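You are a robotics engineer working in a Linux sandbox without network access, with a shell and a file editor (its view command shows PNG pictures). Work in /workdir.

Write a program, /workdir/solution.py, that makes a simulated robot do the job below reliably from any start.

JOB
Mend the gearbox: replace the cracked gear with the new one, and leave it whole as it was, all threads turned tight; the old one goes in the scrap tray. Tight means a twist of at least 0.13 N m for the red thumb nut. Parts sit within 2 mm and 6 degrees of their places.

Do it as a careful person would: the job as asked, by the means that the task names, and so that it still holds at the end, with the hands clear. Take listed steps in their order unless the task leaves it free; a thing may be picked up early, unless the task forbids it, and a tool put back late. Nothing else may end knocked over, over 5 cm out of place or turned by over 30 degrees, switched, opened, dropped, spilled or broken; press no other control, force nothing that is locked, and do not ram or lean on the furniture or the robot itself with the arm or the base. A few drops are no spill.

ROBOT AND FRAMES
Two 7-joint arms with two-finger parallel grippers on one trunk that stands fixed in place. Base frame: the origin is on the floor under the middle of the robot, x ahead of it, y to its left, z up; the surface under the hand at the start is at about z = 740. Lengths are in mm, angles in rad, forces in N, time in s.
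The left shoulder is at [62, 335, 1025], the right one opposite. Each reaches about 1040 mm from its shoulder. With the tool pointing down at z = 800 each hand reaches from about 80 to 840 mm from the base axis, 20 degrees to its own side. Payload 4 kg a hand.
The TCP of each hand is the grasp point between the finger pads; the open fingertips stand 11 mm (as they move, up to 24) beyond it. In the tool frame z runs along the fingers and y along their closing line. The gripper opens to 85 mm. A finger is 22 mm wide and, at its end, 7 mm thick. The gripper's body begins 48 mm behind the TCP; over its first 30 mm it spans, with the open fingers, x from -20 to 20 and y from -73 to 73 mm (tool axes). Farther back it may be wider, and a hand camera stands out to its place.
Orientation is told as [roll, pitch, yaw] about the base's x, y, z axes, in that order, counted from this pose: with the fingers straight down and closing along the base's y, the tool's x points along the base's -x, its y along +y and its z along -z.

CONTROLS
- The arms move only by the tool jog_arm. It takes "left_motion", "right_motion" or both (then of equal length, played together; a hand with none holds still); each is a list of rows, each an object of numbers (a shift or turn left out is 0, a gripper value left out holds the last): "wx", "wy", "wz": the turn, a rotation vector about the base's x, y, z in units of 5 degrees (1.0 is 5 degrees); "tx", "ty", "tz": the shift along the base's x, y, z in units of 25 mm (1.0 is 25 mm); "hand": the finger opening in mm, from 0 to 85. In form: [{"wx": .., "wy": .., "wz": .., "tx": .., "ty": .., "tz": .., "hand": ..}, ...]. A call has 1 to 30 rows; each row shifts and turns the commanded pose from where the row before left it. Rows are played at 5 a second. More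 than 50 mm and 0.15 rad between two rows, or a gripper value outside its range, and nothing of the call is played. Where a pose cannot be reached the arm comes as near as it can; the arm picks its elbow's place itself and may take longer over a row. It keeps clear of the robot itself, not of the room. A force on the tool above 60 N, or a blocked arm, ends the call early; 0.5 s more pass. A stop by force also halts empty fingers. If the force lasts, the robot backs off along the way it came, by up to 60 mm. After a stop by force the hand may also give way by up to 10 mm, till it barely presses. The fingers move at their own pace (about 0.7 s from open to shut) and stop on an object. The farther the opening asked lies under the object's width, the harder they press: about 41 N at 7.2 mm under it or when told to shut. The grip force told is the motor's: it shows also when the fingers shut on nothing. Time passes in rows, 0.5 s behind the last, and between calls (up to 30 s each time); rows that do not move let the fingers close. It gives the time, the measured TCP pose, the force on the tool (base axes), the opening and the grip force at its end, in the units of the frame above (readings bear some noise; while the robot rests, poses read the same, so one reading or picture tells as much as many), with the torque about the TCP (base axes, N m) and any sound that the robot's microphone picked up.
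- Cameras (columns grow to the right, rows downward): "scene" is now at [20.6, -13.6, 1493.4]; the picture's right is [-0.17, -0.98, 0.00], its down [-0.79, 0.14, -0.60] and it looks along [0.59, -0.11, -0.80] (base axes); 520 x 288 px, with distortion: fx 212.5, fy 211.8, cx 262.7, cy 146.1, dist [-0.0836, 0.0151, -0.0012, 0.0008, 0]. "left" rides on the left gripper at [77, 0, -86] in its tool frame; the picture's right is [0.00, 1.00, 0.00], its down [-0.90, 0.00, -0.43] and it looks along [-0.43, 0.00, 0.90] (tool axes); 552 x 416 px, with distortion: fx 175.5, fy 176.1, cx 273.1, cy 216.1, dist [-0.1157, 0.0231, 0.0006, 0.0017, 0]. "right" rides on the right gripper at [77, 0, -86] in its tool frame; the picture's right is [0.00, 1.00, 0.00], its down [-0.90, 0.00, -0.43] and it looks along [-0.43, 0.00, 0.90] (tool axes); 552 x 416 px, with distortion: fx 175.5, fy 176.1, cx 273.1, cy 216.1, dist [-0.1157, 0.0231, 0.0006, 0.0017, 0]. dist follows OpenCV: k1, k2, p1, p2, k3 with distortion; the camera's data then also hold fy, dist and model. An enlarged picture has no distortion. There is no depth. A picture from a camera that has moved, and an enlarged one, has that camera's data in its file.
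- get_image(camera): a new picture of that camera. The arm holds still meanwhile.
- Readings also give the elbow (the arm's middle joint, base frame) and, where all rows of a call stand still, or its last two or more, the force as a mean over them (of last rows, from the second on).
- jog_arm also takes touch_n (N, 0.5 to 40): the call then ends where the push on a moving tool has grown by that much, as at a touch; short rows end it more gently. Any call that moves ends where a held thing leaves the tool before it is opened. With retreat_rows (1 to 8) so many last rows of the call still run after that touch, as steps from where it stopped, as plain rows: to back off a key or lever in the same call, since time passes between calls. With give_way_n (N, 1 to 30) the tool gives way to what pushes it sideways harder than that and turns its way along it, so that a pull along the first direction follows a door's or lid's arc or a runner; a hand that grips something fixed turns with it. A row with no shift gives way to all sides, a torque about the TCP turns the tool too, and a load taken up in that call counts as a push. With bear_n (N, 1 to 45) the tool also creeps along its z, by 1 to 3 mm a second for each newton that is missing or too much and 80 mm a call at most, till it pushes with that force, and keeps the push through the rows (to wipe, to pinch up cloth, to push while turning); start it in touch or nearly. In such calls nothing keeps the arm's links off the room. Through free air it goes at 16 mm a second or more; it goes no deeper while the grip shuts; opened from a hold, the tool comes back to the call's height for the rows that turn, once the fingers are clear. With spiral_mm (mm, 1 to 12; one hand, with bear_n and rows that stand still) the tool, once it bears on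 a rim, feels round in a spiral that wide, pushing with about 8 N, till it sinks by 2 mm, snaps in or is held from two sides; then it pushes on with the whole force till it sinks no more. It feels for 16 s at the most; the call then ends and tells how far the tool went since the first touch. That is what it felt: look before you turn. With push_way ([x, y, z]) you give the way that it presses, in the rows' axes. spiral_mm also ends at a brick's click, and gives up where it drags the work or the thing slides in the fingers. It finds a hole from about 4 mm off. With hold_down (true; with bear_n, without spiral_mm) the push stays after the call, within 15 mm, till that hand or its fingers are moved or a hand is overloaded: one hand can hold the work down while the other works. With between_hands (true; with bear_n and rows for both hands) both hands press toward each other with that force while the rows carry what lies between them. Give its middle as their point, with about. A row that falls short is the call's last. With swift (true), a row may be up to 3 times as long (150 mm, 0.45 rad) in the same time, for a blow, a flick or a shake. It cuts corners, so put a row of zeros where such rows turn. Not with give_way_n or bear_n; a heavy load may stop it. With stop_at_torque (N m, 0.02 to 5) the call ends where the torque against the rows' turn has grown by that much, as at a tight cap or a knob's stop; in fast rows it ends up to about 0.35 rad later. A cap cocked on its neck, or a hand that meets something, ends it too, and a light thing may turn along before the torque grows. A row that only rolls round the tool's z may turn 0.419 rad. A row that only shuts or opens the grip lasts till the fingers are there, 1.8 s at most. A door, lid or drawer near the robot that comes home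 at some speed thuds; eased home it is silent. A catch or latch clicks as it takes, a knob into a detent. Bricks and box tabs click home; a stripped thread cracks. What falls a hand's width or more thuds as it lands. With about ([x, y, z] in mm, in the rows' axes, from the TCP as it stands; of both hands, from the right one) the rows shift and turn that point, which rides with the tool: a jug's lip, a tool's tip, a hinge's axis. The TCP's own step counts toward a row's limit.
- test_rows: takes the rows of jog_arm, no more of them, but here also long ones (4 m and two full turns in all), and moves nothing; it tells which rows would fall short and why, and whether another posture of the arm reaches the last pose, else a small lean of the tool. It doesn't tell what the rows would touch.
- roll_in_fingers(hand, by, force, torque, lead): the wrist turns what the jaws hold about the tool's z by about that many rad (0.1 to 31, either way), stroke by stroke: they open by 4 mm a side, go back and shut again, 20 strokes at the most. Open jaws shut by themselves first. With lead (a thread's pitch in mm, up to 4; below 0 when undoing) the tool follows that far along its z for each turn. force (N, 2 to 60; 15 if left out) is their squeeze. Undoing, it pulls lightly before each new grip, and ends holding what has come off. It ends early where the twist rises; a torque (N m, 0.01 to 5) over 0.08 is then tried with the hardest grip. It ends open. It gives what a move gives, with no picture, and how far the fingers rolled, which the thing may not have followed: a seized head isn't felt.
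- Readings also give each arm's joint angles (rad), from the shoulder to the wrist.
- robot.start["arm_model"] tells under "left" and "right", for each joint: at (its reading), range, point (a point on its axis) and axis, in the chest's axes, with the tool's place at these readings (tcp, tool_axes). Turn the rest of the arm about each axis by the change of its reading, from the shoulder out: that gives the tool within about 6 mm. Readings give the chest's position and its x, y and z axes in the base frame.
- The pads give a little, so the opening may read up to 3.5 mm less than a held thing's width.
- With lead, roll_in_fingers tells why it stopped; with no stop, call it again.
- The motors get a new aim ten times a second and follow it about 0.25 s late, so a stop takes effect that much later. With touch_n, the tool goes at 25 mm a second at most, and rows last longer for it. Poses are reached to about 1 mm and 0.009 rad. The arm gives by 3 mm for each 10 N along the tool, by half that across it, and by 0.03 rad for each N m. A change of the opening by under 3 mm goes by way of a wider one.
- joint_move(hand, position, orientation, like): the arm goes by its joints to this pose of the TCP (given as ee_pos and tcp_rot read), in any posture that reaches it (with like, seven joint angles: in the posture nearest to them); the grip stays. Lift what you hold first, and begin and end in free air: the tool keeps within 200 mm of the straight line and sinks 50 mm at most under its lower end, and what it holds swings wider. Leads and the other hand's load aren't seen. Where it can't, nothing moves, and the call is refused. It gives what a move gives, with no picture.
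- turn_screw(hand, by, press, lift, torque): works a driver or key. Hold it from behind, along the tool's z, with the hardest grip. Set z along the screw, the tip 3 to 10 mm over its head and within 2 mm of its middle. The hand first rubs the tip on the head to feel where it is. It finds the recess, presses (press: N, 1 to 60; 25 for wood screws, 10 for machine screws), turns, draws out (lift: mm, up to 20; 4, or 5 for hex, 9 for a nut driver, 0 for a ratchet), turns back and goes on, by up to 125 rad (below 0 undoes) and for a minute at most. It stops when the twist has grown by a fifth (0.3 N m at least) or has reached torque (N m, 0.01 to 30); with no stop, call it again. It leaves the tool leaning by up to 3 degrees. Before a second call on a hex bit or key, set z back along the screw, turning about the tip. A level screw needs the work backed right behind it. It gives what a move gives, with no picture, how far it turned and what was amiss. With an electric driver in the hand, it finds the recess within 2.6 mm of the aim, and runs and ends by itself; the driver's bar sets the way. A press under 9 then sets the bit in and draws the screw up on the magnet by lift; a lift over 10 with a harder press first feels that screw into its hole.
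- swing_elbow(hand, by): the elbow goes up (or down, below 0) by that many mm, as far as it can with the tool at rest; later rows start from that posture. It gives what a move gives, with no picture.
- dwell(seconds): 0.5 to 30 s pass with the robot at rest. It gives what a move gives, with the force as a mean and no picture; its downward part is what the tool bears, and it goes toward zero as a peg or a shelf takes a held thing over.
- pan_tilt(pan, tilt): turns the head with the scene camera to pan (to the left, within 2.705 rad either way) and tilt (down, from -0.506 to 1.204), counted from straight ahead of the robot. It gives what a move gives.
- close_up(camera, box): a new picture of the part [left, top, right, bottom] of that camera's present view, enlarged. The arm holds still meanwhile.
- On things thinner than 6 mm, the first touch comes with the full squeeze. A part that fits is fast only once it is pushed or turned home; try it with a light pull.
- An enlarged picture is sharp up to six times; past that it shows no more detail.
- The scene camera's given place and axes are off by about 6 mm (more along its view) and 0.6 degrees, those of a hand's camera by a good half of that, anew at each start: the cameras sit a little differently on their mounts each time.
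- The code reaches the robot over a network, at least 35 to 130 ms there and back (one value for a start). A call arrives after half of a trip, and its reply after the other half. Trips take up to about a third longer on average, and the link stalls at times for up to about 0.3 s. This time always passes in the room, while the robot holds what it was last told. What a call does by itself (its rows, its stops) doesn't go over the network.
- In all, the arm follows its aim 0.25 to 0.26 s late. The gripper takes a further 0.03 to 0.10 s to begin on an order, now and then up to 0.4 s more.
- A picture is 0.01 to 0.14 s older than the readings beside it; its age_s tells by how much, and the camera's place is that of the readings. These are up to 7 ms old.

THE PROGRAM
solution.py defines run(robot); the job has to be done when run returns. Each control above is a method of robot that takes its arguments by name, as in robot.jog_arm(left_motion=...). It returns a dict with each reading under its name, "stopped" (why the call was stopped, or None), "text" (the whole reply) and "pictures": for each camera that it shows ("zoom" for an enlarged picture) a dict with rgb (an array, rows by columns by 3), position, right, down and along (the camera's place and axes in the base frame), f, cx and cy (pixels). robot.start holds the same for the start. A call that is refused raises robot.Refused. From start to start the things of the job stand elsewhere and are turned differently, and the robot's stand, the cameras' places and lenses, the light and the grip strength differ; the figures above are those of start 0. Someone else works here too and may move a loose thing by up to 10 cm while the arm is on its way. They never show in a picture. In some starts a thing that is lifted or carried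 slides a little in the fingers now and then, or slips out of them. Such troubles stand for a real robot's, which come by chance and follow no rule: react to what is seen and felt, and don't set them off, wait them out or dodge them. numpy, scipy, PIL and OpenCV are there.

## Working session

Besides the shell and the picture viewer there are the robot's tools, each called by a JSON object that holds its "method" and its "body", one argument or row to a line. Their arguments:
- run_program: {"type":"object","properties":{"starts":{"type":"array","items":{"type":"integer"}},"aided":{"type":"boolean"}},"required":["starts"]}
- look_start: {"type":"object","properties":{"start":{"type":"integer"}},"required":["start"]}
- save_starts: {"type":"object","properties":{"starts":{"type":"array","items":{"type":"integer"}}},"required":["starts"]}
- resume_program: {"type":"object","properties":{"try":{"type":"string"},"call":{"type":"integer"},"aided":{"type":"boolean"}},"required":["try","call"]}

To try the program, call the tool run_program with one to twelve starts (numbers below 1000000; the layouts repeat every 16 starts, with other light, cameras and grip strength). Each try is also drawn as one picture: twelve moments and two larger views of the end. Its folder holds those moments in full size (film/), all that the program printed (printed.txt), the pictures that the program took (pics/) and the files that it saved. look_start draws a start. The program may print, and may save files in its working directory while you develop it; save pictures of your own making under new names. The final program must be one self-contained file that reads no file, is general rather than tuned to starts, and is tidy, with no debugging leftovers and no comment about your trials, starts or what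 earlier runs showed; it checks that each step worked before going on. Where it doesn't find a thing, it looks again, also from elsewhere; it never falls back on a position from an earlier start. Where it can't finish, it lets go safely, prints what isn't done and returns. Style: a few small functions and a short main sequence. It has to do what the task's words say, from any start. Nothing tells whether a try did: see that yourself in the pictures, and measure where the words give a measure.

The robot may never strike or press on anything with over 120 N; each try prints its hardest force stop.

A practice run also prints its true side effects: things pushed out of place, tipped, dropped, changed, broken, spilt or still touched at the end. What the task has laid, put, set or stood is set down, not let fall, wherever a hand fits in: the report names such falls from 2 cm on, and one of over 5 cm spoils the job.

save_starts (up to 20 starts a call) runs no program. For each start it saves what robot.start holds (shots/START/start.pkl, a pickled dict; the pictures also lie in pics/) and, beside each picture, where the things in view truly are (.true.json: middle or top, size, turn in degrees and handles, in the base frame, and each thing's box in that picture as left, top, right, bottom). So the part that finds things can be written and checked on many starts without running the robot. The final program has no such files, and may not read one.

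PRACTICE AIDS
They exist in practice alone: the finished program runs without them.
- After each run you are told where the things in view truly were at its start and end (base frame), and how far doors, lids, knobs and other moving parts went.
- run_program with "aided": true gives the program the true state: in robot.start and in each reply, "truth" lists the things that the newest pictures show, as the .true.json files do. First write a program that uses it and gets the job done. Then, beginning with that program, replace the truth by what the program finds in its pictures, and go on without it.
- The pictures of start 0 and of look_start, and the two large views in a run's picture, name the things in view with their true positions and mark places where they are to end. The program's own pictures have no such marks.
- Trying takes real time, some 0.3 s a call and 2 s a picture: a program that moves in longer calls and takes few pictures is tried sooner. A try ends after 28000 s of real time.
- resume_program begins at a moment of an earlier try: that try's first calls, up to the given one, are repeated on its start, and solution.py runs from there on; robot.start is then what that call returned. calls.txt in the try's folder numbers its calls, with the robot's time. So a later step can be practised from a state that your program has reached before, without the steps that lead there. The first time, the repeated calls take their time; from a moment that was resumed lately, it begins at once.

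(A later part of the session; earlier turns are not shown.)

```bash
cd /workdir; ls; ls runs; cat exp_full.py; nproc; free -g
```

```text
all_scene.png
base_exp.py
exp_full.py
exp_slip.py
m1.png
m2.png
mont.py
ortho.py
pics
pm.py
runs
shots
solution.py
start0
summ.py
t1.py
vis.py
002_start0
003_start0
004_start0
005_start0
006_start0
007_start0
007_start2
007_start9
008_start0
008_start2
008_start5
008_start9
009_start0
009_start2
009_start9
010_start0
010_start9
011_start1
011_start10
011_start11
011_start12
011_start13
011_start14
011_start15
011_start3
011_start4
011_start6
011_start7
011_start8
import numpy as np, pickle
from scipy.spatial.transform import Rotation as Rot
Y=np.pi/2
LOG=open('log.txt','w',buffering=1)
import builtins
def print(*a): builtins.print(*a,file=LOG)
def orient(yaw,tilt=0): return Rot.from_euler('ZY',[yaw,tilt])
def row(d=(0,0,0),w=(0,0,0)):
    return {k:float(v) for k,v in zip(['tx','ty','tz','wx','wy','wz'],[*np.divide(d,25),*np.degrees(w)/5]) if v}
class Arm:
    def __init__(s,robot,h='right'):
        s.robot=robot; s.h=h; s.r=robot.start; s.yaw=0.; s.tilt=0.; s.n=0
        e=s.r[h+'_tcp_rot']; s.yaw=e[2]
        if s.r['t']>0:
            j=s.r[h+'_joint angles'][6]
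            s.yaw=e[2]+2*np.pi*round((j+3-e[2])/2/np.pi)
    @property
    def p(s): return np.array(s.r[s.h+'_ee_pos'])
    @property
    def F(s): return np.array(s.r.get(s.h+'_mean force',s.r[s.h+'_contact_force']))
    @property
    def w(s): return s.r[s.h+'_grip_width']
    def show(s,tag=''):
        r=s.r;h=s.h
        known=('ee_pos','tcp_rot','contact_force','mean force','moment','grip_width','finger_force','joint angles','elbow','chest','head pan','t:','joints allow')
        extra=[l[:150] for l in r['text'].split('\n') if not any(k in l[:32] for k in known)]
        print(tag,r['t'],r[h+'_ee_pos'],r[h+'_tcp_rot'],'F',s.F.round(1),'M',r[h+'_moment'],'w',r[h+'_grip_width'],r[h+'_finger_force'],'j7',r[h+'_joint angles'][6],'el',np.round(r[h+'_elbow']).astype(int),extra or '')
    def jog(s,rows,tag='',**k):
        s.r=s.robot.jog_arm(**{s.h+'_motion':rows},**k); s.show(tag)
        if s.r['stopped'] and any('wz' in r for r in rows):
            y=Rot.from_euler('xyz',s.r[s.h+'_tcp_rot']).as_euler('ZYX')[0]
            j=s.r[s.h+'_joint angles'][6]
            s.yaw=y+2*np.pi*round((j+3-y)/2/np.pi)
        return s.r
    def go(s,p,yaw=None,tilt=0.,hand=None,step=40,tag='go',**k):
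        yaw=s.yaw if yaw is None else yaw
        d=np.array(p,float)-s.p
        m=Rot.from_euler('xyz',s.r[s.h+'_tcp_rot'])
        fix=(orient(s.yaw,s.tilt)*m.inv()).as_rotvec()
        if np.linalg.norm(fix)>.02: s.jog([row(w=fix/3)]*3,'level')
        n=int(max(1,np.ceil(np.linalg.norm(d)/step),np.ceil(np.hypot(yaw-s.yaw,tilt-s.tilt)/.145)))
        R=[orient(s.yaw+(yaw-s.yaw)*i/n,s.tilt+(tilt-s.tilt)*i/n) for i in range(n+1)]
        rows=[row(d/n,(b*a.inv()).as_rotvec().round(9)) for a,b in zip(R,R[1:])]
        if hand is not None: rows[0]['hand']=float(hand)
        s.yaw,s.tilt=yaw,tilt
        if not k: rows+=[{}]
        for i in range(0,len(rows),30): s.jog(rows[i:i+30],tag,**k)
    def fine(s,p,**k):
        s.go(p,**k)
        for i in range(3):
            if np.abs(s.p-p).max()<.35: break
            s.go(p,tag='fine')
    def spin(s,by,step=.41):
        n=int(np.ceil(abs(by)/step)); s.yaw+=by
        return [row(w=(0,0,by/n)) for i in range(n)]
    def grip(s,w): return s.jog([{'hand':float(w)},{},{}],'grip')
    def roll(s,**k):
        s.r=s.robot.roll_in_fingers(hand=s.h,**k); s.show('roll %s'%k); return s.r
    def zoom(s,tag,box=(200,200,346,330)):
        r=s.robot.close_up(camera=s.h,box=list(box)) if box else s.robot.get_image(camera=s.h)
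        s.n+=1
        pickle.dump(dict(pic=list(r['pictures'].values())[0],truth=r.get('truth'),r={k:v for k,v in s.r.items() if k not in('pictures','truth')}),open('%03d_%s.pkl'%(s.n,tag),'wb'))
        return r
def truth(r,name=''):
    return [(t['centre'],t.get('yaw'),t.get('tilt')) for t in r.get('truth',[]) if name in t['name'] and 'centre' in t]
def down(a,z,n=3): a.go([*a.p[:2],z],step=3,tag='down',touch_n=n)
def up(a,z): a.go([*a.p[:2],z],step=15,tag='up')
def T(a,tag,name,box=(200,200,346,330)):
    t=truth(a.zoom(name+'_'+tag,box),name); print('   T',tag,name,t); return t
TOP=(215,75,331,190); MID=(200,160,346,290)
def top(a,xy,name,z=860):
    a.go([xy[0]+77*np.cos(a.yaw),xy[1]+77*np.sin(a.yaw),z]); return T(a,'top',name,TOP)
def park(a,xy,z,w,name):
    a.go([*xy,890],Y); T(a,'carry',name)
    a.go([*xy,z+8]); down(a,z-3); a.grip(w+14); T(a,'set',name); up(a,z+50); T(a,'over',name,MID); up(a,890)
def pick(a,xy,z,w,name,yaw=Y):
    a.go([*xy,890],yaw,hand=w+14); T(a,'high',name,MID)
    a.fine([*xy,z]); T(a,'around',name); a.grip(0); T(a,'held',name); up(a,890); T(a,'lifted',name); assert abs(a.w-w)<4 and not a.r['stopped']

def undo(a,xy):
    a.go([*xy,900],Y,hand=30); a.jog(a.spin(.4-a.yaw))
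    a.fine([*xy,856])
    for i in range(24):
        a.jog([row((*(xy-a.p[:2])*.8,0)),{'hand':0.}]+a.spin(2.4)+[row((0,0,4.)),{},{}],'undo')
        if a.F[2]>-2: break
        a.jog([row((0,0,-3.62)),{'hand':29.}]+a.spin(-2.4),'back')
    up(a,890); T(a,'off','nut'); a.jog(a.spin(Y-a.yaw))
    assert a.w>15
def fit(a,xy,z,w,name,entry):
    a.go([*a.p[:2],890],Y); a.go([*xy,890]); a.fine([*xy,entry+4]); T(a,'aim',name)
    down(a,z-3,4); T(a,'in',name)
    if a.p[2]>entry-4 and a.p[2]>z+2:
        a.jog([{}]*3,'spiral',bear_n=6,spiral_mm=3); T(a,'spiral',name)
        down(a,z-3,4)
    for k in (1,-1,1):
        if a.p[2]<z+1.5: break
        a.jog(a.spin(.3*k,.03),'mesh',bear_n=4); T(a,'mesh',name)
        down(a,z-3,4)
    assert a.p[2]<z+1.5
    a.grip(w+12); T(a,'fitted',name); up(a,890); T(a,'fitted_high',name,MID)
def screw(a,xy):
    a.go([*xy,890],Y); a.jog(a.spin(2.8-a.yaw)); a.fine([*xy,870]); T(a,'aim','nut')
    down(a,858,4); T(a,'in','nut')
    for i in range(24):
        a.jog([row((*(xy-a.p[:2])*.8*(i>0),0)),{'hand':0.}]+a.spin(-2.4)+[{},{}],'screw',stop_at_torque=.08)
        if a.r['stopped']: break
        if i<2: T(a,'screw','nut')
        a.jog([{'hand':29.}]+a.spin(2.4)+[row((0,0,-.38))],'back')
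    T(a,'snug','nut')
    a.jog([{},{},{}],'rest')
    a.jog(a.spin(-.5,.02),'tight',stop_at_torque=.1)
    a.jog([{},{},{}],'rest'); T(a,'tight','nut')
    a.grip(30); up(a,890); a.jog(a.spin(Y-a.yaw))
def run(robot):
    try: job(robot)
    except AssertionError: builtins.print('bail')
def job(robot):
    a=Arm(robot); L=Arm(robot,'left')
    c=np.array(truth(robot.start,'bridge')[0][0][:2])
    L.go([380,420,1120],0)
    a.r=L.r
    a.go([*(c+[-20,-100]),1090],Y/2); a.zoom('survey',None)
    a.go([*(c+[-60,-170]),1050],0); a.zoom('survey',None)
    a.go([*(c+[-60,120]),1050],0); a.zoom('survey',None)
    for yaw,tilt,off,z in ((.2,0,77,930),(.2,0,10,930),(Y,0,77,930),(Y,0,0,940),(Y,.35,0,940),(Y,-.35,20,940),(2.9,0,30,950)):
        a.go([c[0]+off*np.cos(yaw),c[1]+off*np.sin(yaw),z],yaw,tilt); a.zoom('cal',(113,20,433,290))
    P={}
    def parked(name,xy,z=860):
        t=top(a,c+xy,name,z); up(a,890)
        return np.array(min((x[0][:2] for x in t),key=lambda p:np.linalg.norm(p-c-xy),default=c+xy))
    for y,xy in ((-102,(-105,130)),(102,(-105,190))):
        undo(a,c+[0,y]); park(a,c+xy,766,20,'nut'); P[y]=parked('nut',xy)
    pick(a,c,847.5,24,'bar'); park(a,c+(-190,150),765.5,24,'bar'); P['bar']=parked('bar',(-190,150),900)
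    pick(a,c+(0,-4.2),830.5,12,'sleeve'); park(a,c+(-105,250),767.5,12,'sleeve'); P['sleeve']=parked('sleeve',(-105,250))
    pick(a,c+(0,-42.5),829.5,20,'green'); park(a,c+(-105,60),774.5,20,'green'); P['green']=parked('green',(-105,60))
    a.go([*(c+[-60,-170]),1050],0); r=a.zoom('survey',None)
    tray=truth(r,'tray')[0][0][:2]
    pick(a,c+(0,-4.2),818.5,28,'crack'); top(a,c,'crack',890); park(a,tray,777.5,28,'crack'); top(a,tray,'crack',890)
    a.go([*(c+[-60,-170]),1050],0); r=a.zoom('survey',None)
    new=truth(r,'new')[0][0][:2]
    new=top(a,new,'new',880)[0][0][:2]
    pick(a,new,773.5,28,'new',0.); fit(a,c+(0,-4.2),818.5,28,'new',861)
    pick(a,P['green'],774.5,20,'green'); fit(a,c+(0,-42.5),829.5,20,'green',863)
    pick(a,P['sleeve'],767.5,12,'sleeve'); fit(a,c+(0,-4.2),830.5,12,'sleeve',856)
    pick(a,P['bar'],765.5,24,'bar'); fit(a,c,847.5,24,'bar',864)
    for y in (-102,102):
        pick(a,P[y],766,20,'nut'); screw(a,c+[0,y])
    a.go([*(c+[-60,0]),950],0.2); a.zoom('end',(113,20,433,290))
2
               total        used        free      shared  buff/cache   available
Mem:               3           0           3           0           0           3
Swap:              0           0           0
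```

```bash
cd /workdir; cat exp_slip.py; cat vis.py; cat pm.py
```

```text
import numpy as np, pickle
from scipy.spatial.transform import Rotation as Rot
Y=np.pi/2
LOG=open('log.txt','w',buffering=1)
import builtins
def print(*a): builtins.print(*a,file=LOG)
def orient(yaw,tilt=0): return Rot.from_euler('ZY',[yaw,tilt])
def row(d=(0,0,0),w=(0,0,0)):
    return {k:float(v) for k,v in zip(['tx','ty','tz','wx','wy','wz'],[*np.divide(d,25),*np.degrees(w)/5]) if v}
class Arm:
    def __init__(s,robot,h='right'):
        s.robot=robot; s.h=h; s.r=robot.start; s.yaw=0.; s.tilt=0.; s.n=0
        e=s.r[h+'_tcp_rot']; s.yaw=e[2]
        if s.r['t']>0:
            j=s.r[h+'_joint angles'][6]
            s.yaw=e[2]+2*np.pi*round((j+3-e[2])/2/np.pi)
    @property
    def p(s): return np.array(s.r[s.h+'_ee_pos'])
    @property
    def F(s): return np.array(s.r.get(s.h+'_mean force',s.r[s.h+'_contact_force']))
    @property
    def w(s): return s.r[s.h+'_grip_width']
    def show(s,tag=''):
        r=s.r;h=s.h
        known=('ee_pos','tcp_rot','contact_force','mean force','moment','grip_width','finger_force','joint angles','elbow','chest','head pan','t:','joints allow')
        extra=[l[:150] for l in r['text'].split('\n') if not any(k in l[:32] for k in known)]
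        print(tag,r['t'],r[h+'_ee_pos'],r[h+'_tcp_rot'],'F',s.F.round(1),'M',r[h+'_moment'],'w',r[h+'_grip_width'],r[h+'_finger_force'],'j7',r[h+'_joint angles'][6],'el',np.round(r[h+'_elbow']).astype(int),extra or '')
    def jog(s,rows,tag='',**k):
        s.r=s.robot.jog_arm(**{s.h+'_motion':rows},**k); s.show(tag)
        if s.r['stopped'] and any('wz' in r for r in rows):
            y=Rot.from_euler('xyz',s.r[s.h+'_tcp_rot']).as_euler('ZYX')[0]
            j=s.r[s.h+'_joint angles'][6]
            s.yaw=y+2*np.pi*round((j+3-y)/2/np.pi)
        return s.r
    def go(s,p,yaw=None,tilt=0.,hand=None,step=40,tag='go',**k):
        yaw=s.yaw if yaw is None else yaw
        d=np.array(p,float)-s.p
        m=Rot.from_euler('xyz',s.r[s.h+'_tcp_rot'])
        fix=(orient(s.yaw,s.tilt)*m.inv()).as_rotvec()
        if np.linalg.norm(fix)>.02: s.jog([row(w=fix/3)]*3,'level')
        n=int(max(1,np.ceil(np.linalg.norm(d)/step),np.ceil(np.hypot(yaw-s.yaw,tilt-s.tilt)/.145)))
        R=[orient(s.yaw+(yaw-s.yaw)*i/n,s.tilt+(tilt-s.tilt)*i/n) for i in range(n+1)]
        rows=[row(d/n,(b*a.inv()).as_rotvec().round(9)) for a,b in zip(R,R[1:])]
        if hand is not None: rows[0]['hand']=float(hand)
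        s.yaw,s.tilt=yaw,tilt
        if not k: rows+=[{}]
        for i in range(0,len(rows),30): s.jog(rows[i:i+30],tag,**k)
    def fine(s,p,**k):
        s.go(p,**k)
        for i in range(3):
            if np.abs(s.p-p).max()<.35: break
            s.go(p,tag='fine')
    def spin(s,by,step=.41):
        n=int(np.ceil(abs(by)/step)); s.yaw+=by
        return [row(w=(0,0,by/n)) for i in range(n)]
    def grip(s,w): return s.jog([{'hand':float(w)},{},{}],'grip')
    def roll(s,**k):
        s.r=s.robot.roll_in_fingers(hand=s.h,**k); s.show('roll %s'%k)
        y=s.r['right_tcp_rot'][2]; s.yaw=y+2*np.pi*round((s.r['right_joint angles'][6]+3-y)/2/np.pi)
    def zoom(s,tag,box=(200,200,346,330)):
        r=s.robot.close_up(camera=s.h,box=list(box)) if box else s.robot.get_image(camera=s.h)
        s.n+=1
        pickle.dump(dict(pic=list(r['pictures'].values())[0],truth=r.get('truth'),r={k:v for k,v in s.r.items() if k not in('pictures','truth')}),open('%03d_%s.pkl'%(s.n,tag),'wb'))
        return r
def truth(r,name=''):
    return [(t['centre'],t.get('yaw'),t.get('tilt')) for t in r.get('truth',[]) if name in t['name'] and 'centre' in t]
def down(a,z,n=3): a.go([*a.p[:2],z],step=3,tag='down',touch_n=n)
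def up(a,z): a.go([*a.p[:2],z],step=15,tag='up')
def T(a,tag,name,box=(200,200,346,330)):
    t=truth(a.zoom(name+'_'+tag,box),name); print('   T',tag,name,t); return t
TOP=(215,75,331,190); MID=(200,160,346,290)
def top(a,xy,name,z=860):
    a.go([xy[0]+77*np.cos(a.yaw),xy[1]+77*np.sin(a.yaw),z]); return T(a,'top',name,TOP)
def park(a,xy,z,w,name):
    a.go([*xy,890],Y); T(a,'carry',name)
    a.go([*xy,z+8]); down(a,z-3); a.grip(w+14); T(a,'set',name); up(a,z+50); T(a,'over',name,MID); up(a,890)
def pick(a,xy,z,w,name,yaw=Y):
    a.go([*xy,890],yaw,hand=w+14); T(a,'high',name,MID)
    a.fine([*xy,z]); T(a,'around',name); a.grip(0); T(a,'held',name); up(a,890); T(a,'lifted',name); assert abs(a.w-w)<4 and not a.r['stopped']

def undo(a,xy):
    a.go([*xy,900],Y,hand=30); a.jog(a.spin(.4-a.yaw))
    a.fine([*xy,856])
    for i in range(24):
        a.jog([row((*(xy-a.p[:2])*.8,0)),{'hand':0.}]+a.spin(2.4)+[row((0,0,4.)),{},{}],'undo')
        if a.F[2]>-2: break
        a.jog([row((0,0,-3.62)),{'hand':29.}]+a.spin(-2.4),'back')
    up(a,890); T(a,'off','nut'); a.jog(a.spin(Y-a.yaw))
    assert a.w>15
def fit(a,xy,z,w,name,entry):
    a.go([*a.p[:2],890],Y); a.go([*xy,890]); a.fine([*xy,entry+4]); T(a,'aim',name)
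    down(a,z-3,4); T(a,'in',name)
    if a.p[2]>entry-4 and a.p[2]>z+2:
        a.jog([{}]*3,'spiral',bear_n=6,spiral_mm=3); T(a,'spiral',name)
        down(a,z-3,4)
    for k in (1,-1,1):
        if a.p[2]<z+1.5: break
        a.jog(a.spin(.3*k,.03),'mesh',bear_n=4); T(a,'mesh',name)
        down(a,z-3,4)
    assert a.p[2]<z+1.5
    a.grip(w+12); T(a,'fitted',name); up(a,890); T(a,'fitted_high',name,MID)
def screw(a,xy):
    a.go([*xy,890],Y); a.jog(a.spin(2.8-a.yaw)); a.fine([*xy,870]); T(a,'aim','nut')
    down(a,858,4); T(a,'in','nut')
    for i in range(24):
        a.jog([row((*(xy-a.p[:2])*.8*(i>0),0)),{'hand':0.}]+a.spin(-2.4)+[{},{}],'screw',stop_at_torque=.08)
        if a.r['stopped']: break
        if i<2: T(a,'screw','nut')
        a.jog([{'hand':29.}]+a.spin(2.4)+[row((0,0,-.38))],'back')
    T(a,'snug','nut')
    a.jog([{},{},{}],'rest')
    a.jog(a.spin(-.5,.02),'tight',stop_at_torque=.1)
    a.jog([{},{},{}],'rest'); T(a,'tight','nut')
    a.grip(30); up(a,890); a.jog(a.spin(Y-a.yaw))
def run(robot):
    try: job(robot)
    except AssertionError: builtins.print('bail')

R0=np.diag([-1.,1,-1])
def box_at(a,P,rad):
    Rt=Rot.from_euler('xyz',a.r['right_tcp_rot']).as_matrix()@R0
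    q=Rt.T@(np.array(P)-a.p)-[77,0,-86]
    q=np.array([q[1],q@[-.902,0,-.431],q@[-.431,0,.902]]); n=q[:2]/q[2]; r2=n@n
    uv=n*(1-.1157*r2+.0231*r2*r2)*175.5+[273,216]; h=max(35,rad*175.5/q[2])
    return [int(x) for x in (uv[0]-h*1.33,max(0,uv[1]-h),uv[0]+h*1.33,uv[1]+h)]
def view(a,P,yaw,tilt,off,h,rad,tag):
    a.go(np.array(P)-orient(yaw,tilt).as_matrix()@R0@[off,0,h],yaw,tilt)
    return a.zoom(tag,box_at(a,P,rad))
def job(robot):
    a=Arm(robot); L=Arm(robot,'left')
    c=np.array(truth(robot.start,'bridge')[0][0][:2])
    L.go([380,420,1120],0)
    a.r=L.r
    a.go([420,-250,1060],.2); a.zoom('survey',None); a.zoom('surveyz',(110,30,440,280))
    a.go([420,20,1060],.2); a.zoom('survey',None);  a.zoom('surveyz',(110,30,440,280))
    for yaw,tilt,off,h in ((.3,0,40,170),(.3,0,77,65),(.3,0,0,65),(Y,0,77,65),(Y,0,0,65),(Y,.4,40,80),(Y,-.4,40,80),(2.8,0,40,70)):
        view(a,[*(c+[0,-4]),830],yaw,tilt,off,h,55,'cal')
    view(a,[*(c+[0,-102]),842],Y,0,60,50,25,'nutR')
    view(a,[*(c+[0,102]),842],Y,0,60,50,25,'nutL')
    xy=c+[0,102]
    a.go([*xy,900],Y,hand=30); a.fine([*xy,856]); a.grip(0)
    a.jog(a.spin(.5)); 
    for t in (.25,.35,.5):
        a.roll(by=2.,lead=1.,force=30,torque=t); T(a,'x','nut')
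    up(a,900)
    a.go([420,-150,1060],.2); new=np.array(truth(a.zoom('survey',None),'new')[0][0])
    for i in range(8):
        t=truth(view(a,new,.2,0,70,110,80,'new_top'),'new')
        print('AT',t)
        if not t or t[0][2]>3: break
        new=np.array(t[0][0])
        a.go([*new[:2],800],hand=42); t=T(a,'near','new',MID)
        if np.abs(np.subtract(t[0][0],new)).max()>1.5: print('MOVED',np.subtract(t[0][0],new)); up(a,880); continue
        down(a,773.5)
        if a.r['stopped']: print('BUMP'); up(a,880); continue
        a.grip(0)
        def rel(tag):
            t=T(a,tag,'new'); print('REL',i,tag,a.w,(np.array(t[0][0])-a.p+[0,0,24.5]).round(0) if t else None,t and t[0][1:],a.r['stopped'])
            return a.w>20 and a.r['right_finger_force']>5 and not a.r['stopped']
        rel('held'); up(a,890)
        to=c+[-130,100+80*(i%2)]
        if rel('lifted'):
            a.go([*to,890])
            if rel('carried'):
                a.go([*to,790]); rel('lowered'); down(a,770); a.grip(42); new=np.array([*to,749]); up(a,880); continue
        a.grip(42); up(a,900); a.go([420,-150,1060],.2); t=truth(a.zoom('lost',None),'new'); print('LOST',t)
        if not t: break
        new=np.array(t[0][0])
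import numpy as np, cv2, pickle, glob
from scipy.spatial.transform import Rotation as Rot
from scipy.optimize import least_squares
from functools import cached_property
class View:
    def __init__(s,pic,mount=np.zeros(6)):
        s.pic=pic; s.rgb=pic['rgb']
        R=np.stack([pic['right'],pic['down'],pic['along']],1)
        s.p=pic['position']+R@mount[:3]; s.R=R@Rot.from_rotvec(mount[3:6]).as_matrix()
        s.f=np.array([pic['f'],pic.get('fy',pic['f'])])*(1+(mount[6] if len(mount)>6 else 0)); s.c=np.array([pic['cx'],pic['cy']])
    def project(s,P):
        q=(P-s.p)@s.R; n=q[...,:2]/q[...,2:]
        if 'dist' in s.pic:
            r2=(n*n).sum(-1,keepdims=True); k=s.pic['dist']; n=n*(1+k[0]*r2+k[1]*r2**2)
        return n*s.f+s.c
    def plan(s,c,half,z,res):
        g=np.arange(-half,half+res/2,res)
        X,Y=np.meshgrid(c[0]-g,c[1]-g,indexing='ij')
        uv=s.project(np.stack([X,Y,np.full_like(X,z)],-1)).astype(np.float32)
        return cv2.remap(s.rgb,uv[...,0],uv[...,1],cv2.INTER_CUBIC)
    @cached_property
    def edges(s):
        im=cv2.GaussianBlur(np.log(s.rgb.astype(np.float32)+12),(0,0),1.0)
        gx,gy=cv2.Sobel(im,-1,1,0,scale=1/8),cv2.Sobel(im,-1,0,1,scale=1/8)
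        top=cv2.dilate((gx*gx+gy*gy).sum(2),np.ones((5,5)))+.02**2
        return np.dstack([(gx*gx-gy*gy).sum(2)/top,(2*gx*gy).sum(2)/top])
    def agree(s,P,T):
        uv=s.project(P); t=s.project(P+.1*T)-uv
        sh=uv.shape[:-1]; m=uv.reshape(-1,sh[-1],2).astype(np.float32)
        e=np.concatenate([cv2.remap(s.edges,m[i:i+30000],None,cv2.INTER_LINEAR) for i in range(0,len(m),30000)]).reshape(*sh,2)
        a,b=t[...,0],t[...,1]
        return (e[...,0]*(b*b-a*a)-e[...,1]*2*a*b)/(a*a+b*b+1e-12)
def ring(r,z=0,x=0,y=0,n=40):
    a=np.arange(n)*2*np.pi/n; c,s_=np.cos(a),np.sin(a)
    return np.stack([np.stack([x+r*c,y+r*s_,z+0*a],1),np.stack([-s_,c,0*a],1)])
def slide(v,model,at,span,step=.5):
    at=np.array(at,float)
    for span,step in ((span,step),(step,step/8)):
        g=np.arange(-span,span+step/2,step); d=np.stack([*np.meshgrid(g,g),np.zeros((len(g),)*2)],-1).reshape(-1,3)+at
        sc=v.agree(model[0]+d[:,None],model[1]).mean(1); at=d[sc.argmax()]
    return at,sc.max()
def load(f): return pickle.load(open(f,'rb'))
def tr(d,name): return [np.array(t['centre']) for t in d['truth'] if name in t['name'] and 'centre' in t]
def calib(run,verbose=True,nf=6):
    ds=[load(f) for f in sorted(glob.glob(run+'/*cal.pkl'))]
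    c=tr(ds[0],'bridge')[0]
    F=np.array([[0,-102,842],[0,-42.5,830],[0,-4.2,830],[0,34.1,830],[0,102,842.]])
    rad=[2.9,3.3,3.3,3.3,2.9]
    obs=[]
    for d in ds:
        v=View(d['pic'])
        M=np.concatenate([ring(r,p[2],p[0],p[1]) for r,p in zip(rad,F)]+[ring(9.8,p[2],p[0],p[1]) for p in F[[0,4]]],1)
        at,sc=slide(v,M,[*c[:2],0],10)
        o=[]
        for k,(r,p) in enumerate(zip(rad,F)):
            q,s=slide(v,ring(r),at+p,1.5,.25)
            rs=np.arange(2,4.5,.05); best=rs[np.argmax([v.agree(ring(x)[0]+q,ring(x)[1]).mean() for x in rs])]
            o.append((round(s,2),round(best,2)))
            if s>.5: obs.append((d['pic'],k,v.project(q)))
        if verbose: print((at[:2]-c[:2]).round(1),round(sc,2),[tuple(map(float,x)) for x in o])
    def res(x):
        P=x[7:].reshape(5,3)
        return np.concatenate([View(pic,x[:nf]).project(P[k])-uv for pic,k,uv in obs]+[x[:3]/30,x[3:7]/.05])
    r=least_squares(res,np.r_[np.zeros(7),(F+[*c[:2],0]).ravel()],loss='soft_l1',f_scale=.3,x_scale='jac')
    if verbose:
        print(r.x[:3].round(2),np.degrees(r.x[3:6]).round(2),r.x[6].round(4),'rms',np.sqrt(np.mean(r.fun**2)).round(2)); print((r.x[7:].reshape(5,3)-[*c[:2],0]).round(2).tolist())
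    return r.x[:nf]
if __name__=='__main__':
    for r in ['runs/009_start0','runs/009_start2','runs/009_start9']: calib(r)
    for r in ['runs/008_start5']: calib(r); calib(r,nf=7)
import sys,pickle,glob
from PIL import Image, ImageDraw
out=sys.argv[1]; cols=int(sys.argv[2]); sc=float(sys.argv[3]); fs=sys.argv[4:]
ims=[Image.fromarray(pickle.load(open(f,'rb'))['pic']['rgb']) for f in fs]
ims=[i.resize((int(i.width*sc),int(i.height*sc)),Image.LANCZOS) for i in ims]
w=max(i.width for i in ims); h=max(i.height for i in ims)
m=Image.new('RGB',(w*cols,h*((len(ims)+cols-1)//cols)))
for k,i in enumerate(ims):
    ImageDraw.Draw(i).text((3,3),'/'.join(fs[k].split('/')[-2:]),fill=(255,255,0))
    m.paste(i,(w*(k%cols),h*(k//cols)))
m.save(out)
```

```bash
cd /workdir; for s in 6 7 12; do echo == $s; tail -n 5 runs/011_start$s/log.txt | cut -c1-420; done; echo == 4; grep -n -m1 -A14 "^AT" runs/011_start4/log.txt | cut -c1-360
```

```text
== 6
go 19.4 [531.6, -42.1, 892.3] [-0.042, 0.124, 1.279] F [ 0.8 -0.3  0.2] M [0.0, 0.04, -0.02] w 85.3 0.2 j7 3.058 el [ 474 -290 1085] ['right hand out of reach, approached as far as the arm can: row 2 (row 2: joint 6, 7 at its end (1 is at the shoulder); short by 23.0 mm and 0.14 rad)']
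level 20.4 [530.6, -41.8, 892.1] [-0.042, 0.131, 1.288] F [ 0.5 -0.1  0.3] M [0.03, -0.02, 0.0] w 85.3 0.0 j7 3.065 el [ 476 -285 1085] ['right hand out of reach, approached as far as the arm can: row 1 (row 1: joint 6, 7 at its end (1 is at the shoulder); short by 1.0 mm and 0.122 rad)']
go 22.4 [530.5, -55.6, 916.1] [0.154, -0.51, 1.239] F [-0.1  0.3  1.2] M [0.0, 0.0, 0.01] w 85.3 0.1 j7 3.061 el [ 465 -427  959] ['right hand out of reach, approached as far as the arm can: row 6 (row 6: joint 7 at its end (1 is at the shoulder); short by 5.0 mm and 0.14 rad)']
level 23.3 [530.5, -55.6, 915.7] [0.154, -0.508, 1.239] F [0.9 0.  0.3] M [0.01, 0.02, -0.01] w 85.3 0.1 j7 3.063 el [ 465 -427  959] ['right hand out of reach, approached as far as the arm can: row 1 (row 1: joint 7 at its end (1 is at the shoulder); short by 1.0 mm and 0.105 rad)']
go 24.1 [530.5, -55.6, 915.8] [0.154, -0.508, 1.239] F [-0.6  0.3 -0.2] M [0.0, -0.02, -0.03] w 85.3 0.1 j7 3.063 el [ 465 -427  959] ['right hand out of reach, approached as far as the arm can: row 1 (row 1: joint 7 at its end (1 is at the shoulder); short by 4.0 mm and 0.14 rad)']
== 7
go 18.8 [479.6, -52.2, 893.1] [-0.016, 0.073, 1.487] F [-1.1  0.1 -0.4] M [0.03, -0.01, -0.01] w 85.1 0.0 j7 3.06 el [ 477 -316 1071] ['right hand out of reach, approached as far as the arm can: row 1 (row 1: joint 6, 7 at its end (1 is at the shoulder); short by 10.0 mm and 0.052 rad)']
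level 19.7 [478.0, -52.3, 893.0] [-0.014, 0.101, 1.489] F [ 0.4  1.  -0.3] M [-0.02, -0.02, 0.0] w 85.1 0.0 j7 3.063 el [ 476 -309 1081] ['right hand out of reach, approached as far as the arm can: row 1 (row 1: joint 6, 7 at its end (1 is at the shoulder); short by 1.0 mm and 0.087 rad)']
go 21.1 [479.1, -55.1, 906.7] [0.018, -0.302, 1.485] F [ 0.1  0.5 -0.6] M [0.03, -0.01, 0.04] w 85.1 0.1 j7 3.065 el [ 479 -370  976] ['right hand out of reach, approached as far as the arm can: row 4 (row 4: joint 6, 7 at its end (1 is at the shoulder); short by 5.0 mm and 0.14 rad)']
level 22.3 [479.2, -55.0, 906.8] [0.018, -0.3, 1.487] F [-0.4  0.4  0.7] M [0.0, -0.02, 0.03] w 85.1 0.0 j7 3.065 el [ 478 -366  977] 
go 23.1 [479.2, -56.0, 906.0] [0.016, -0.298, 1.487] F [-0.5  0.3  0.1] M [-0.02, 0.01, -0.03] w 85.1 0.0 j7 3.065 el [ 480 -384  994] ['right hand out of reach, approached as far as the arm can: row 1 (row 1: joint 7 at its end (1 is at the shoulder); short by 3.0 mm and 0.14 rad)']
== 12
go 14.4 [584.1, -16.4, 895.5] [0.002, -0.002, 1.103] F [0.1 0.5 0. ] M [0.01, 0.0, -0.01] w 84.9 0.1 j7 3.06 el [ 473 -287 1087] ['right hand out of reach, approached as far as the arm can: row 7 (row 7: joint 7 at its end (1 is at the shoulder); short by 8.0 mm and 0.14 rad)']
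level 15.2 [584.2, -16.4, 896.0] [0.0, -0.002, 1.103] F [-1.  -1.   0.5] M [-0.07, 0.01, -0.01] w 84.9 0.1 j7 3.06 el [ 473 -287 1087] ['right hand out of reach, approached as far as the arm can: row 1 (row 1: joint 7 at its end (1 is at the shoulder); short by 1.0 mm and 0.157 rad)']
go 16.4 [584.3, -64.9, 895.2] [0.0, -0.003, 1.103] F [-0.1 -0.3  0.3] M [0.03, 0.0, 0.01] w 84.9 0.1 j7 3.056 el [ 473 -341 1107] 
level 17.2 [584.6, -64.8, 894.3] [0.001, -0.004, 1.112] F [ 0.   0.7 -0.2] M [-0.03, -0.02, 0.01] w 84.9 0.2 j7 3.061 el [ 475 -335 1085] ['right hand out of reach, approached as far as the arm can: row 1 (row 1: joint 7 at its end (1 is at the shoulder); short by 0.0 mm and 0.157 rad)']
go 18.0 [583.8, -58.5, 893.3] [-0.018, 0.038, 1.106] F [-1.   0.5  0. ] M [-0.09, -0.03, -0.02] w 84.9 0.0 j7 3.063 el [ 473 -320 1095] ['right hand out of reach, approached as far as the arm can: row 1 (row 1: joint 7 at its end (1 is at the shoulder); short by 17.0 mm and 0.087 rad)']
== 4
28:AT [([285.0, -353.0, 749.0], -80.0, 0)]
29-go 91.3 [285.4, -352.0, 799.4] [-0.002, 0.003, 0.201] F [ 0.5  0.  -1.1] M [0.03, 0.03, 0.04] w 42.0 0.1 j7 -3.081 el [ 212 -365 1415] 
30-   T near new [([285.0, -353.0, 749.0], -80.0, 0)]
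31-down 92.8 [287.3, -350.8, 790.4] [0.002, 0.012, 0.202] F [ 1.1  0.3 -0.4] M [0.02, 0.0, 0.01] w 42.0 0.2 j7 -3.075 el [ 226 -365 1408] ['right hand out of reach, approached as far as the arm can: row 4 (row 4: joint 4, 7 at its end (1 is at the shoulder); short by 4.0 mm and 0.0 rad)']
32-grip 94.5 [287.2, -350.8, 790.5] [0.002, 0.012, 0.202] F [ 0.3  0.  -0.1] M [-0.01, 0.01, 0.0] w 0.1 36.6 j7 -3.075 el [ 226 -365 1408] 
33-   T held new [([285.0, -353.0, 749.0], -80.0, 0)]
34-REL 0 held 0.1 [ -2.  -2. -17.] (-80.0, 0) None
35-up 96.8 [288.3, -351.6, 891.4] [0.002, 0.009, 0.202] F [-0.2  0.4  0.5] M [-0.02, -0.01, -0.01] w 0.1 36.9 j7 -2.847 el [  92 -338 1446] 
36-   T lifted new [([285.0, -353.0, 749.0], -80.0, 0)]
37-REL 0 lifted 0.1 [  -3.   -1. -118.] (-80.0, 0) None
38-grip 98.5 [288.2, -351.5, 891.3] [0.002, 0.009, 0.202] F [-0.1  0.   0.2] M [-0.02, 0.03, -0.01] w 41.5 0.0 j7 -2.847 el [  92 -338 1446] 
39-up 99.5 [287.9, -351.4, 899.7] [0.002, 0.009, 0.202] F [ 0.5 -0.7 -0.1] M [-0.01, -0.03, -0.01] w 41.5 0.1 j7 -2.845 el [  84 -338 1446] 
40-go 103.1 [419.7, -148.7, 1057.6] [0.0, 0.009, 0.202] F [ 0.3 -0.3 -0.3] M [-0.03, 0.0, 0.0] w 41.5 0.1 j7 -3.063 el [ 118 -193 1416] 
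41-LOST [([285.0, -353.0, 749.0], -80.0, 0)]
42-go 105.6 [352.1, -339.2, 859.5] [0.002, 0.009, 0.202] F [-0.7  0.5  0.1] M [-0.01, 0.0, 0.0] w 41.5 0.0 j7 -2.232 el [ 194 -207 1403] 
```

```bash
cd /workdir; grep -h "^roll" runs/011_start*/log.txt | cut -c1-60,170-520 | head -12; echo; grep -h -A1 "^roll" runs/011_start3/log.txt | cut -c1-620
```

```text
roll {'by': 2.0, 'lead': 1.0, 'force': 30, 'torque': 0.25} 6 [ 204  -42 1297] ['fingers rolled: 1.745', 'strokes: 4', 'stopped: the twist at the wrist rose to the torque asked for']
roll {'by': 2.0, 'lead': 1.0, 'force': 30, 'torque': 0.35} 7 [ 201  -39 1296] ['fingers rolled: 0.035', 'strokes: 2', 'stopped: the twist at the wrist rose to the torque asked for']
roll {'by': 2.0, 'lead': 1.0, 'force': 30, 'torque': 0.5} 84199  -30 1288] ['fingers rolled: 0.017', 'strokes: 2', 'stopped: the twist at the wrist rose to the torque asked for']
roll {'by': 2.0, 'lead': 1.0, 'force': 30, 'torque': 0.25} 5 [ 233  -21 1254] ['fingers rolled: 1.169', 'strokes: 3', 'stopped: the twist at the wrist rose to the torque asked for']
roll {'by': 2.0, 'lead': 1.0, 'force': 30, 'torque': 0.35} 7 [ 256  -75 1296] ['fingers rolled: 0.436', 'strokes: 2', 'stopped: the twist at the wrist rose to the torque asked for']
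roll {'by': 2.0, 'lead': 1.0, 'force': 30, 'torque': 0.5} 83 el [ 252  -64 1292] ['fingers rolled: 0.017', 'strokes: 2', 'stopped: the twist at the wrist rose to the torque asked for']
roll {'by': 2.0, 'lead': 1.0, 'force': 30, 'torque': 0.25} 5 [ 125   30 1235] ['fingers rolled: 1.745', 'strokes: 4', 'stopped: the twist at the wrist rose to the torque asked for']
roll {'by': 2.0, 'lead': 1.0, 'force': 30, 'torque': 0.35} 6el [ 127   31 1230] ['fingers rolled: 0.035', 'strokes: 2', 'stopped: the twist at the wrist rose to the torque asked for']
roll {'by': 2.0, 'lead': 1.0, 'force': 30, 'torque': 0.5} 79 126   37 1216] ['fingers rolled: 0.017', 'strokes: 2', 'stopped: the twist at the wrist rose to the torque asked for']
roll {'by': 2.0, 'lead': 1.0, 'force': 30, 'torque': 0.25} 5[ 201  -32 1286] ['fingers rolled: 1.571', 'strokes: 4', 'stopped: the twist at the wrist rose to the torque asked for']
roll {'by': 2.0, 'lead': 1.0, 'force': 30, 'torque': 0.35} 6 [ 202  -28 1282] ['fingers rolled: 0.017', 'strokes: 2', 'stopped: the twist at the wrist rose to the torque asked for']
roll {'by': 2.0, 'lead': 1.0, 'force': 30, 'torque': 0.5} 10 214  -52 1301] ['fingers rolled: 1.134', 'strokes: 4', 'stopped: the twist at the wrist rose to the torque asked for']

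roll {'by': 2.0, 'lead': 1.0, 'force': 30, 'torque': 0.25} 56.2 [484.0, 41.8, 856.8] [-0.002, -0.005, 1.222] F [ 0.1 -0.   0. ] M [0.0, -0.01, -0.02] w 29.2 0.1 j7 -2.143 el [ 203  -30 1285] ['fingers rolled: 1.588', 'strokes: 4', 'stopped: the twist at the wrist rose to the torque asked for']
   T x nut [([484.0, 42.0, 836.0], -133.0, 0), ([484.0, -162.0, 836.0], -90.0, 0)]
roll {'by': 2.0, 'lead': 1.0, 'force': 30, 'torque': 0.35} 67.9 [483.7, 42.0, 856.3] [-0.002, -0.005, 1.084] F [ 0. -0.  0.] M [0.0, -0.02, 0.0] w 27.8 0.1 j7 -2.272 el [ 198  -30 1280] ['fingers rolled: 0.017', 'strokes: 2', 'stopped: the twist at the wrist rose to the torque asked for']
   T x nut [([484.0, 42.0, 836.0], -141.0, 0), ([484.0, -162.0, 836.0], -90.0, 0)]
roll {'by': 2.0, 'lead': 1.0, 'force': 30, 'torque': 0.5} 99.2 [483.7, 41.6, 856.6] [-0.002, -0.003, 0.965] F [-0.  -0.  -0.1] M [-0.01, -0.02, -0.02] w 27.8 0.0 j7 -2.431 el [ 204  -38 1295] ['fingers rolled: 2.007', 'strokes: 4']
   T x nut [([484.0, 42.0, 836.0], -158.0, 0), ([484.0, -162.0, 836.0], -90.0, 0)]
```

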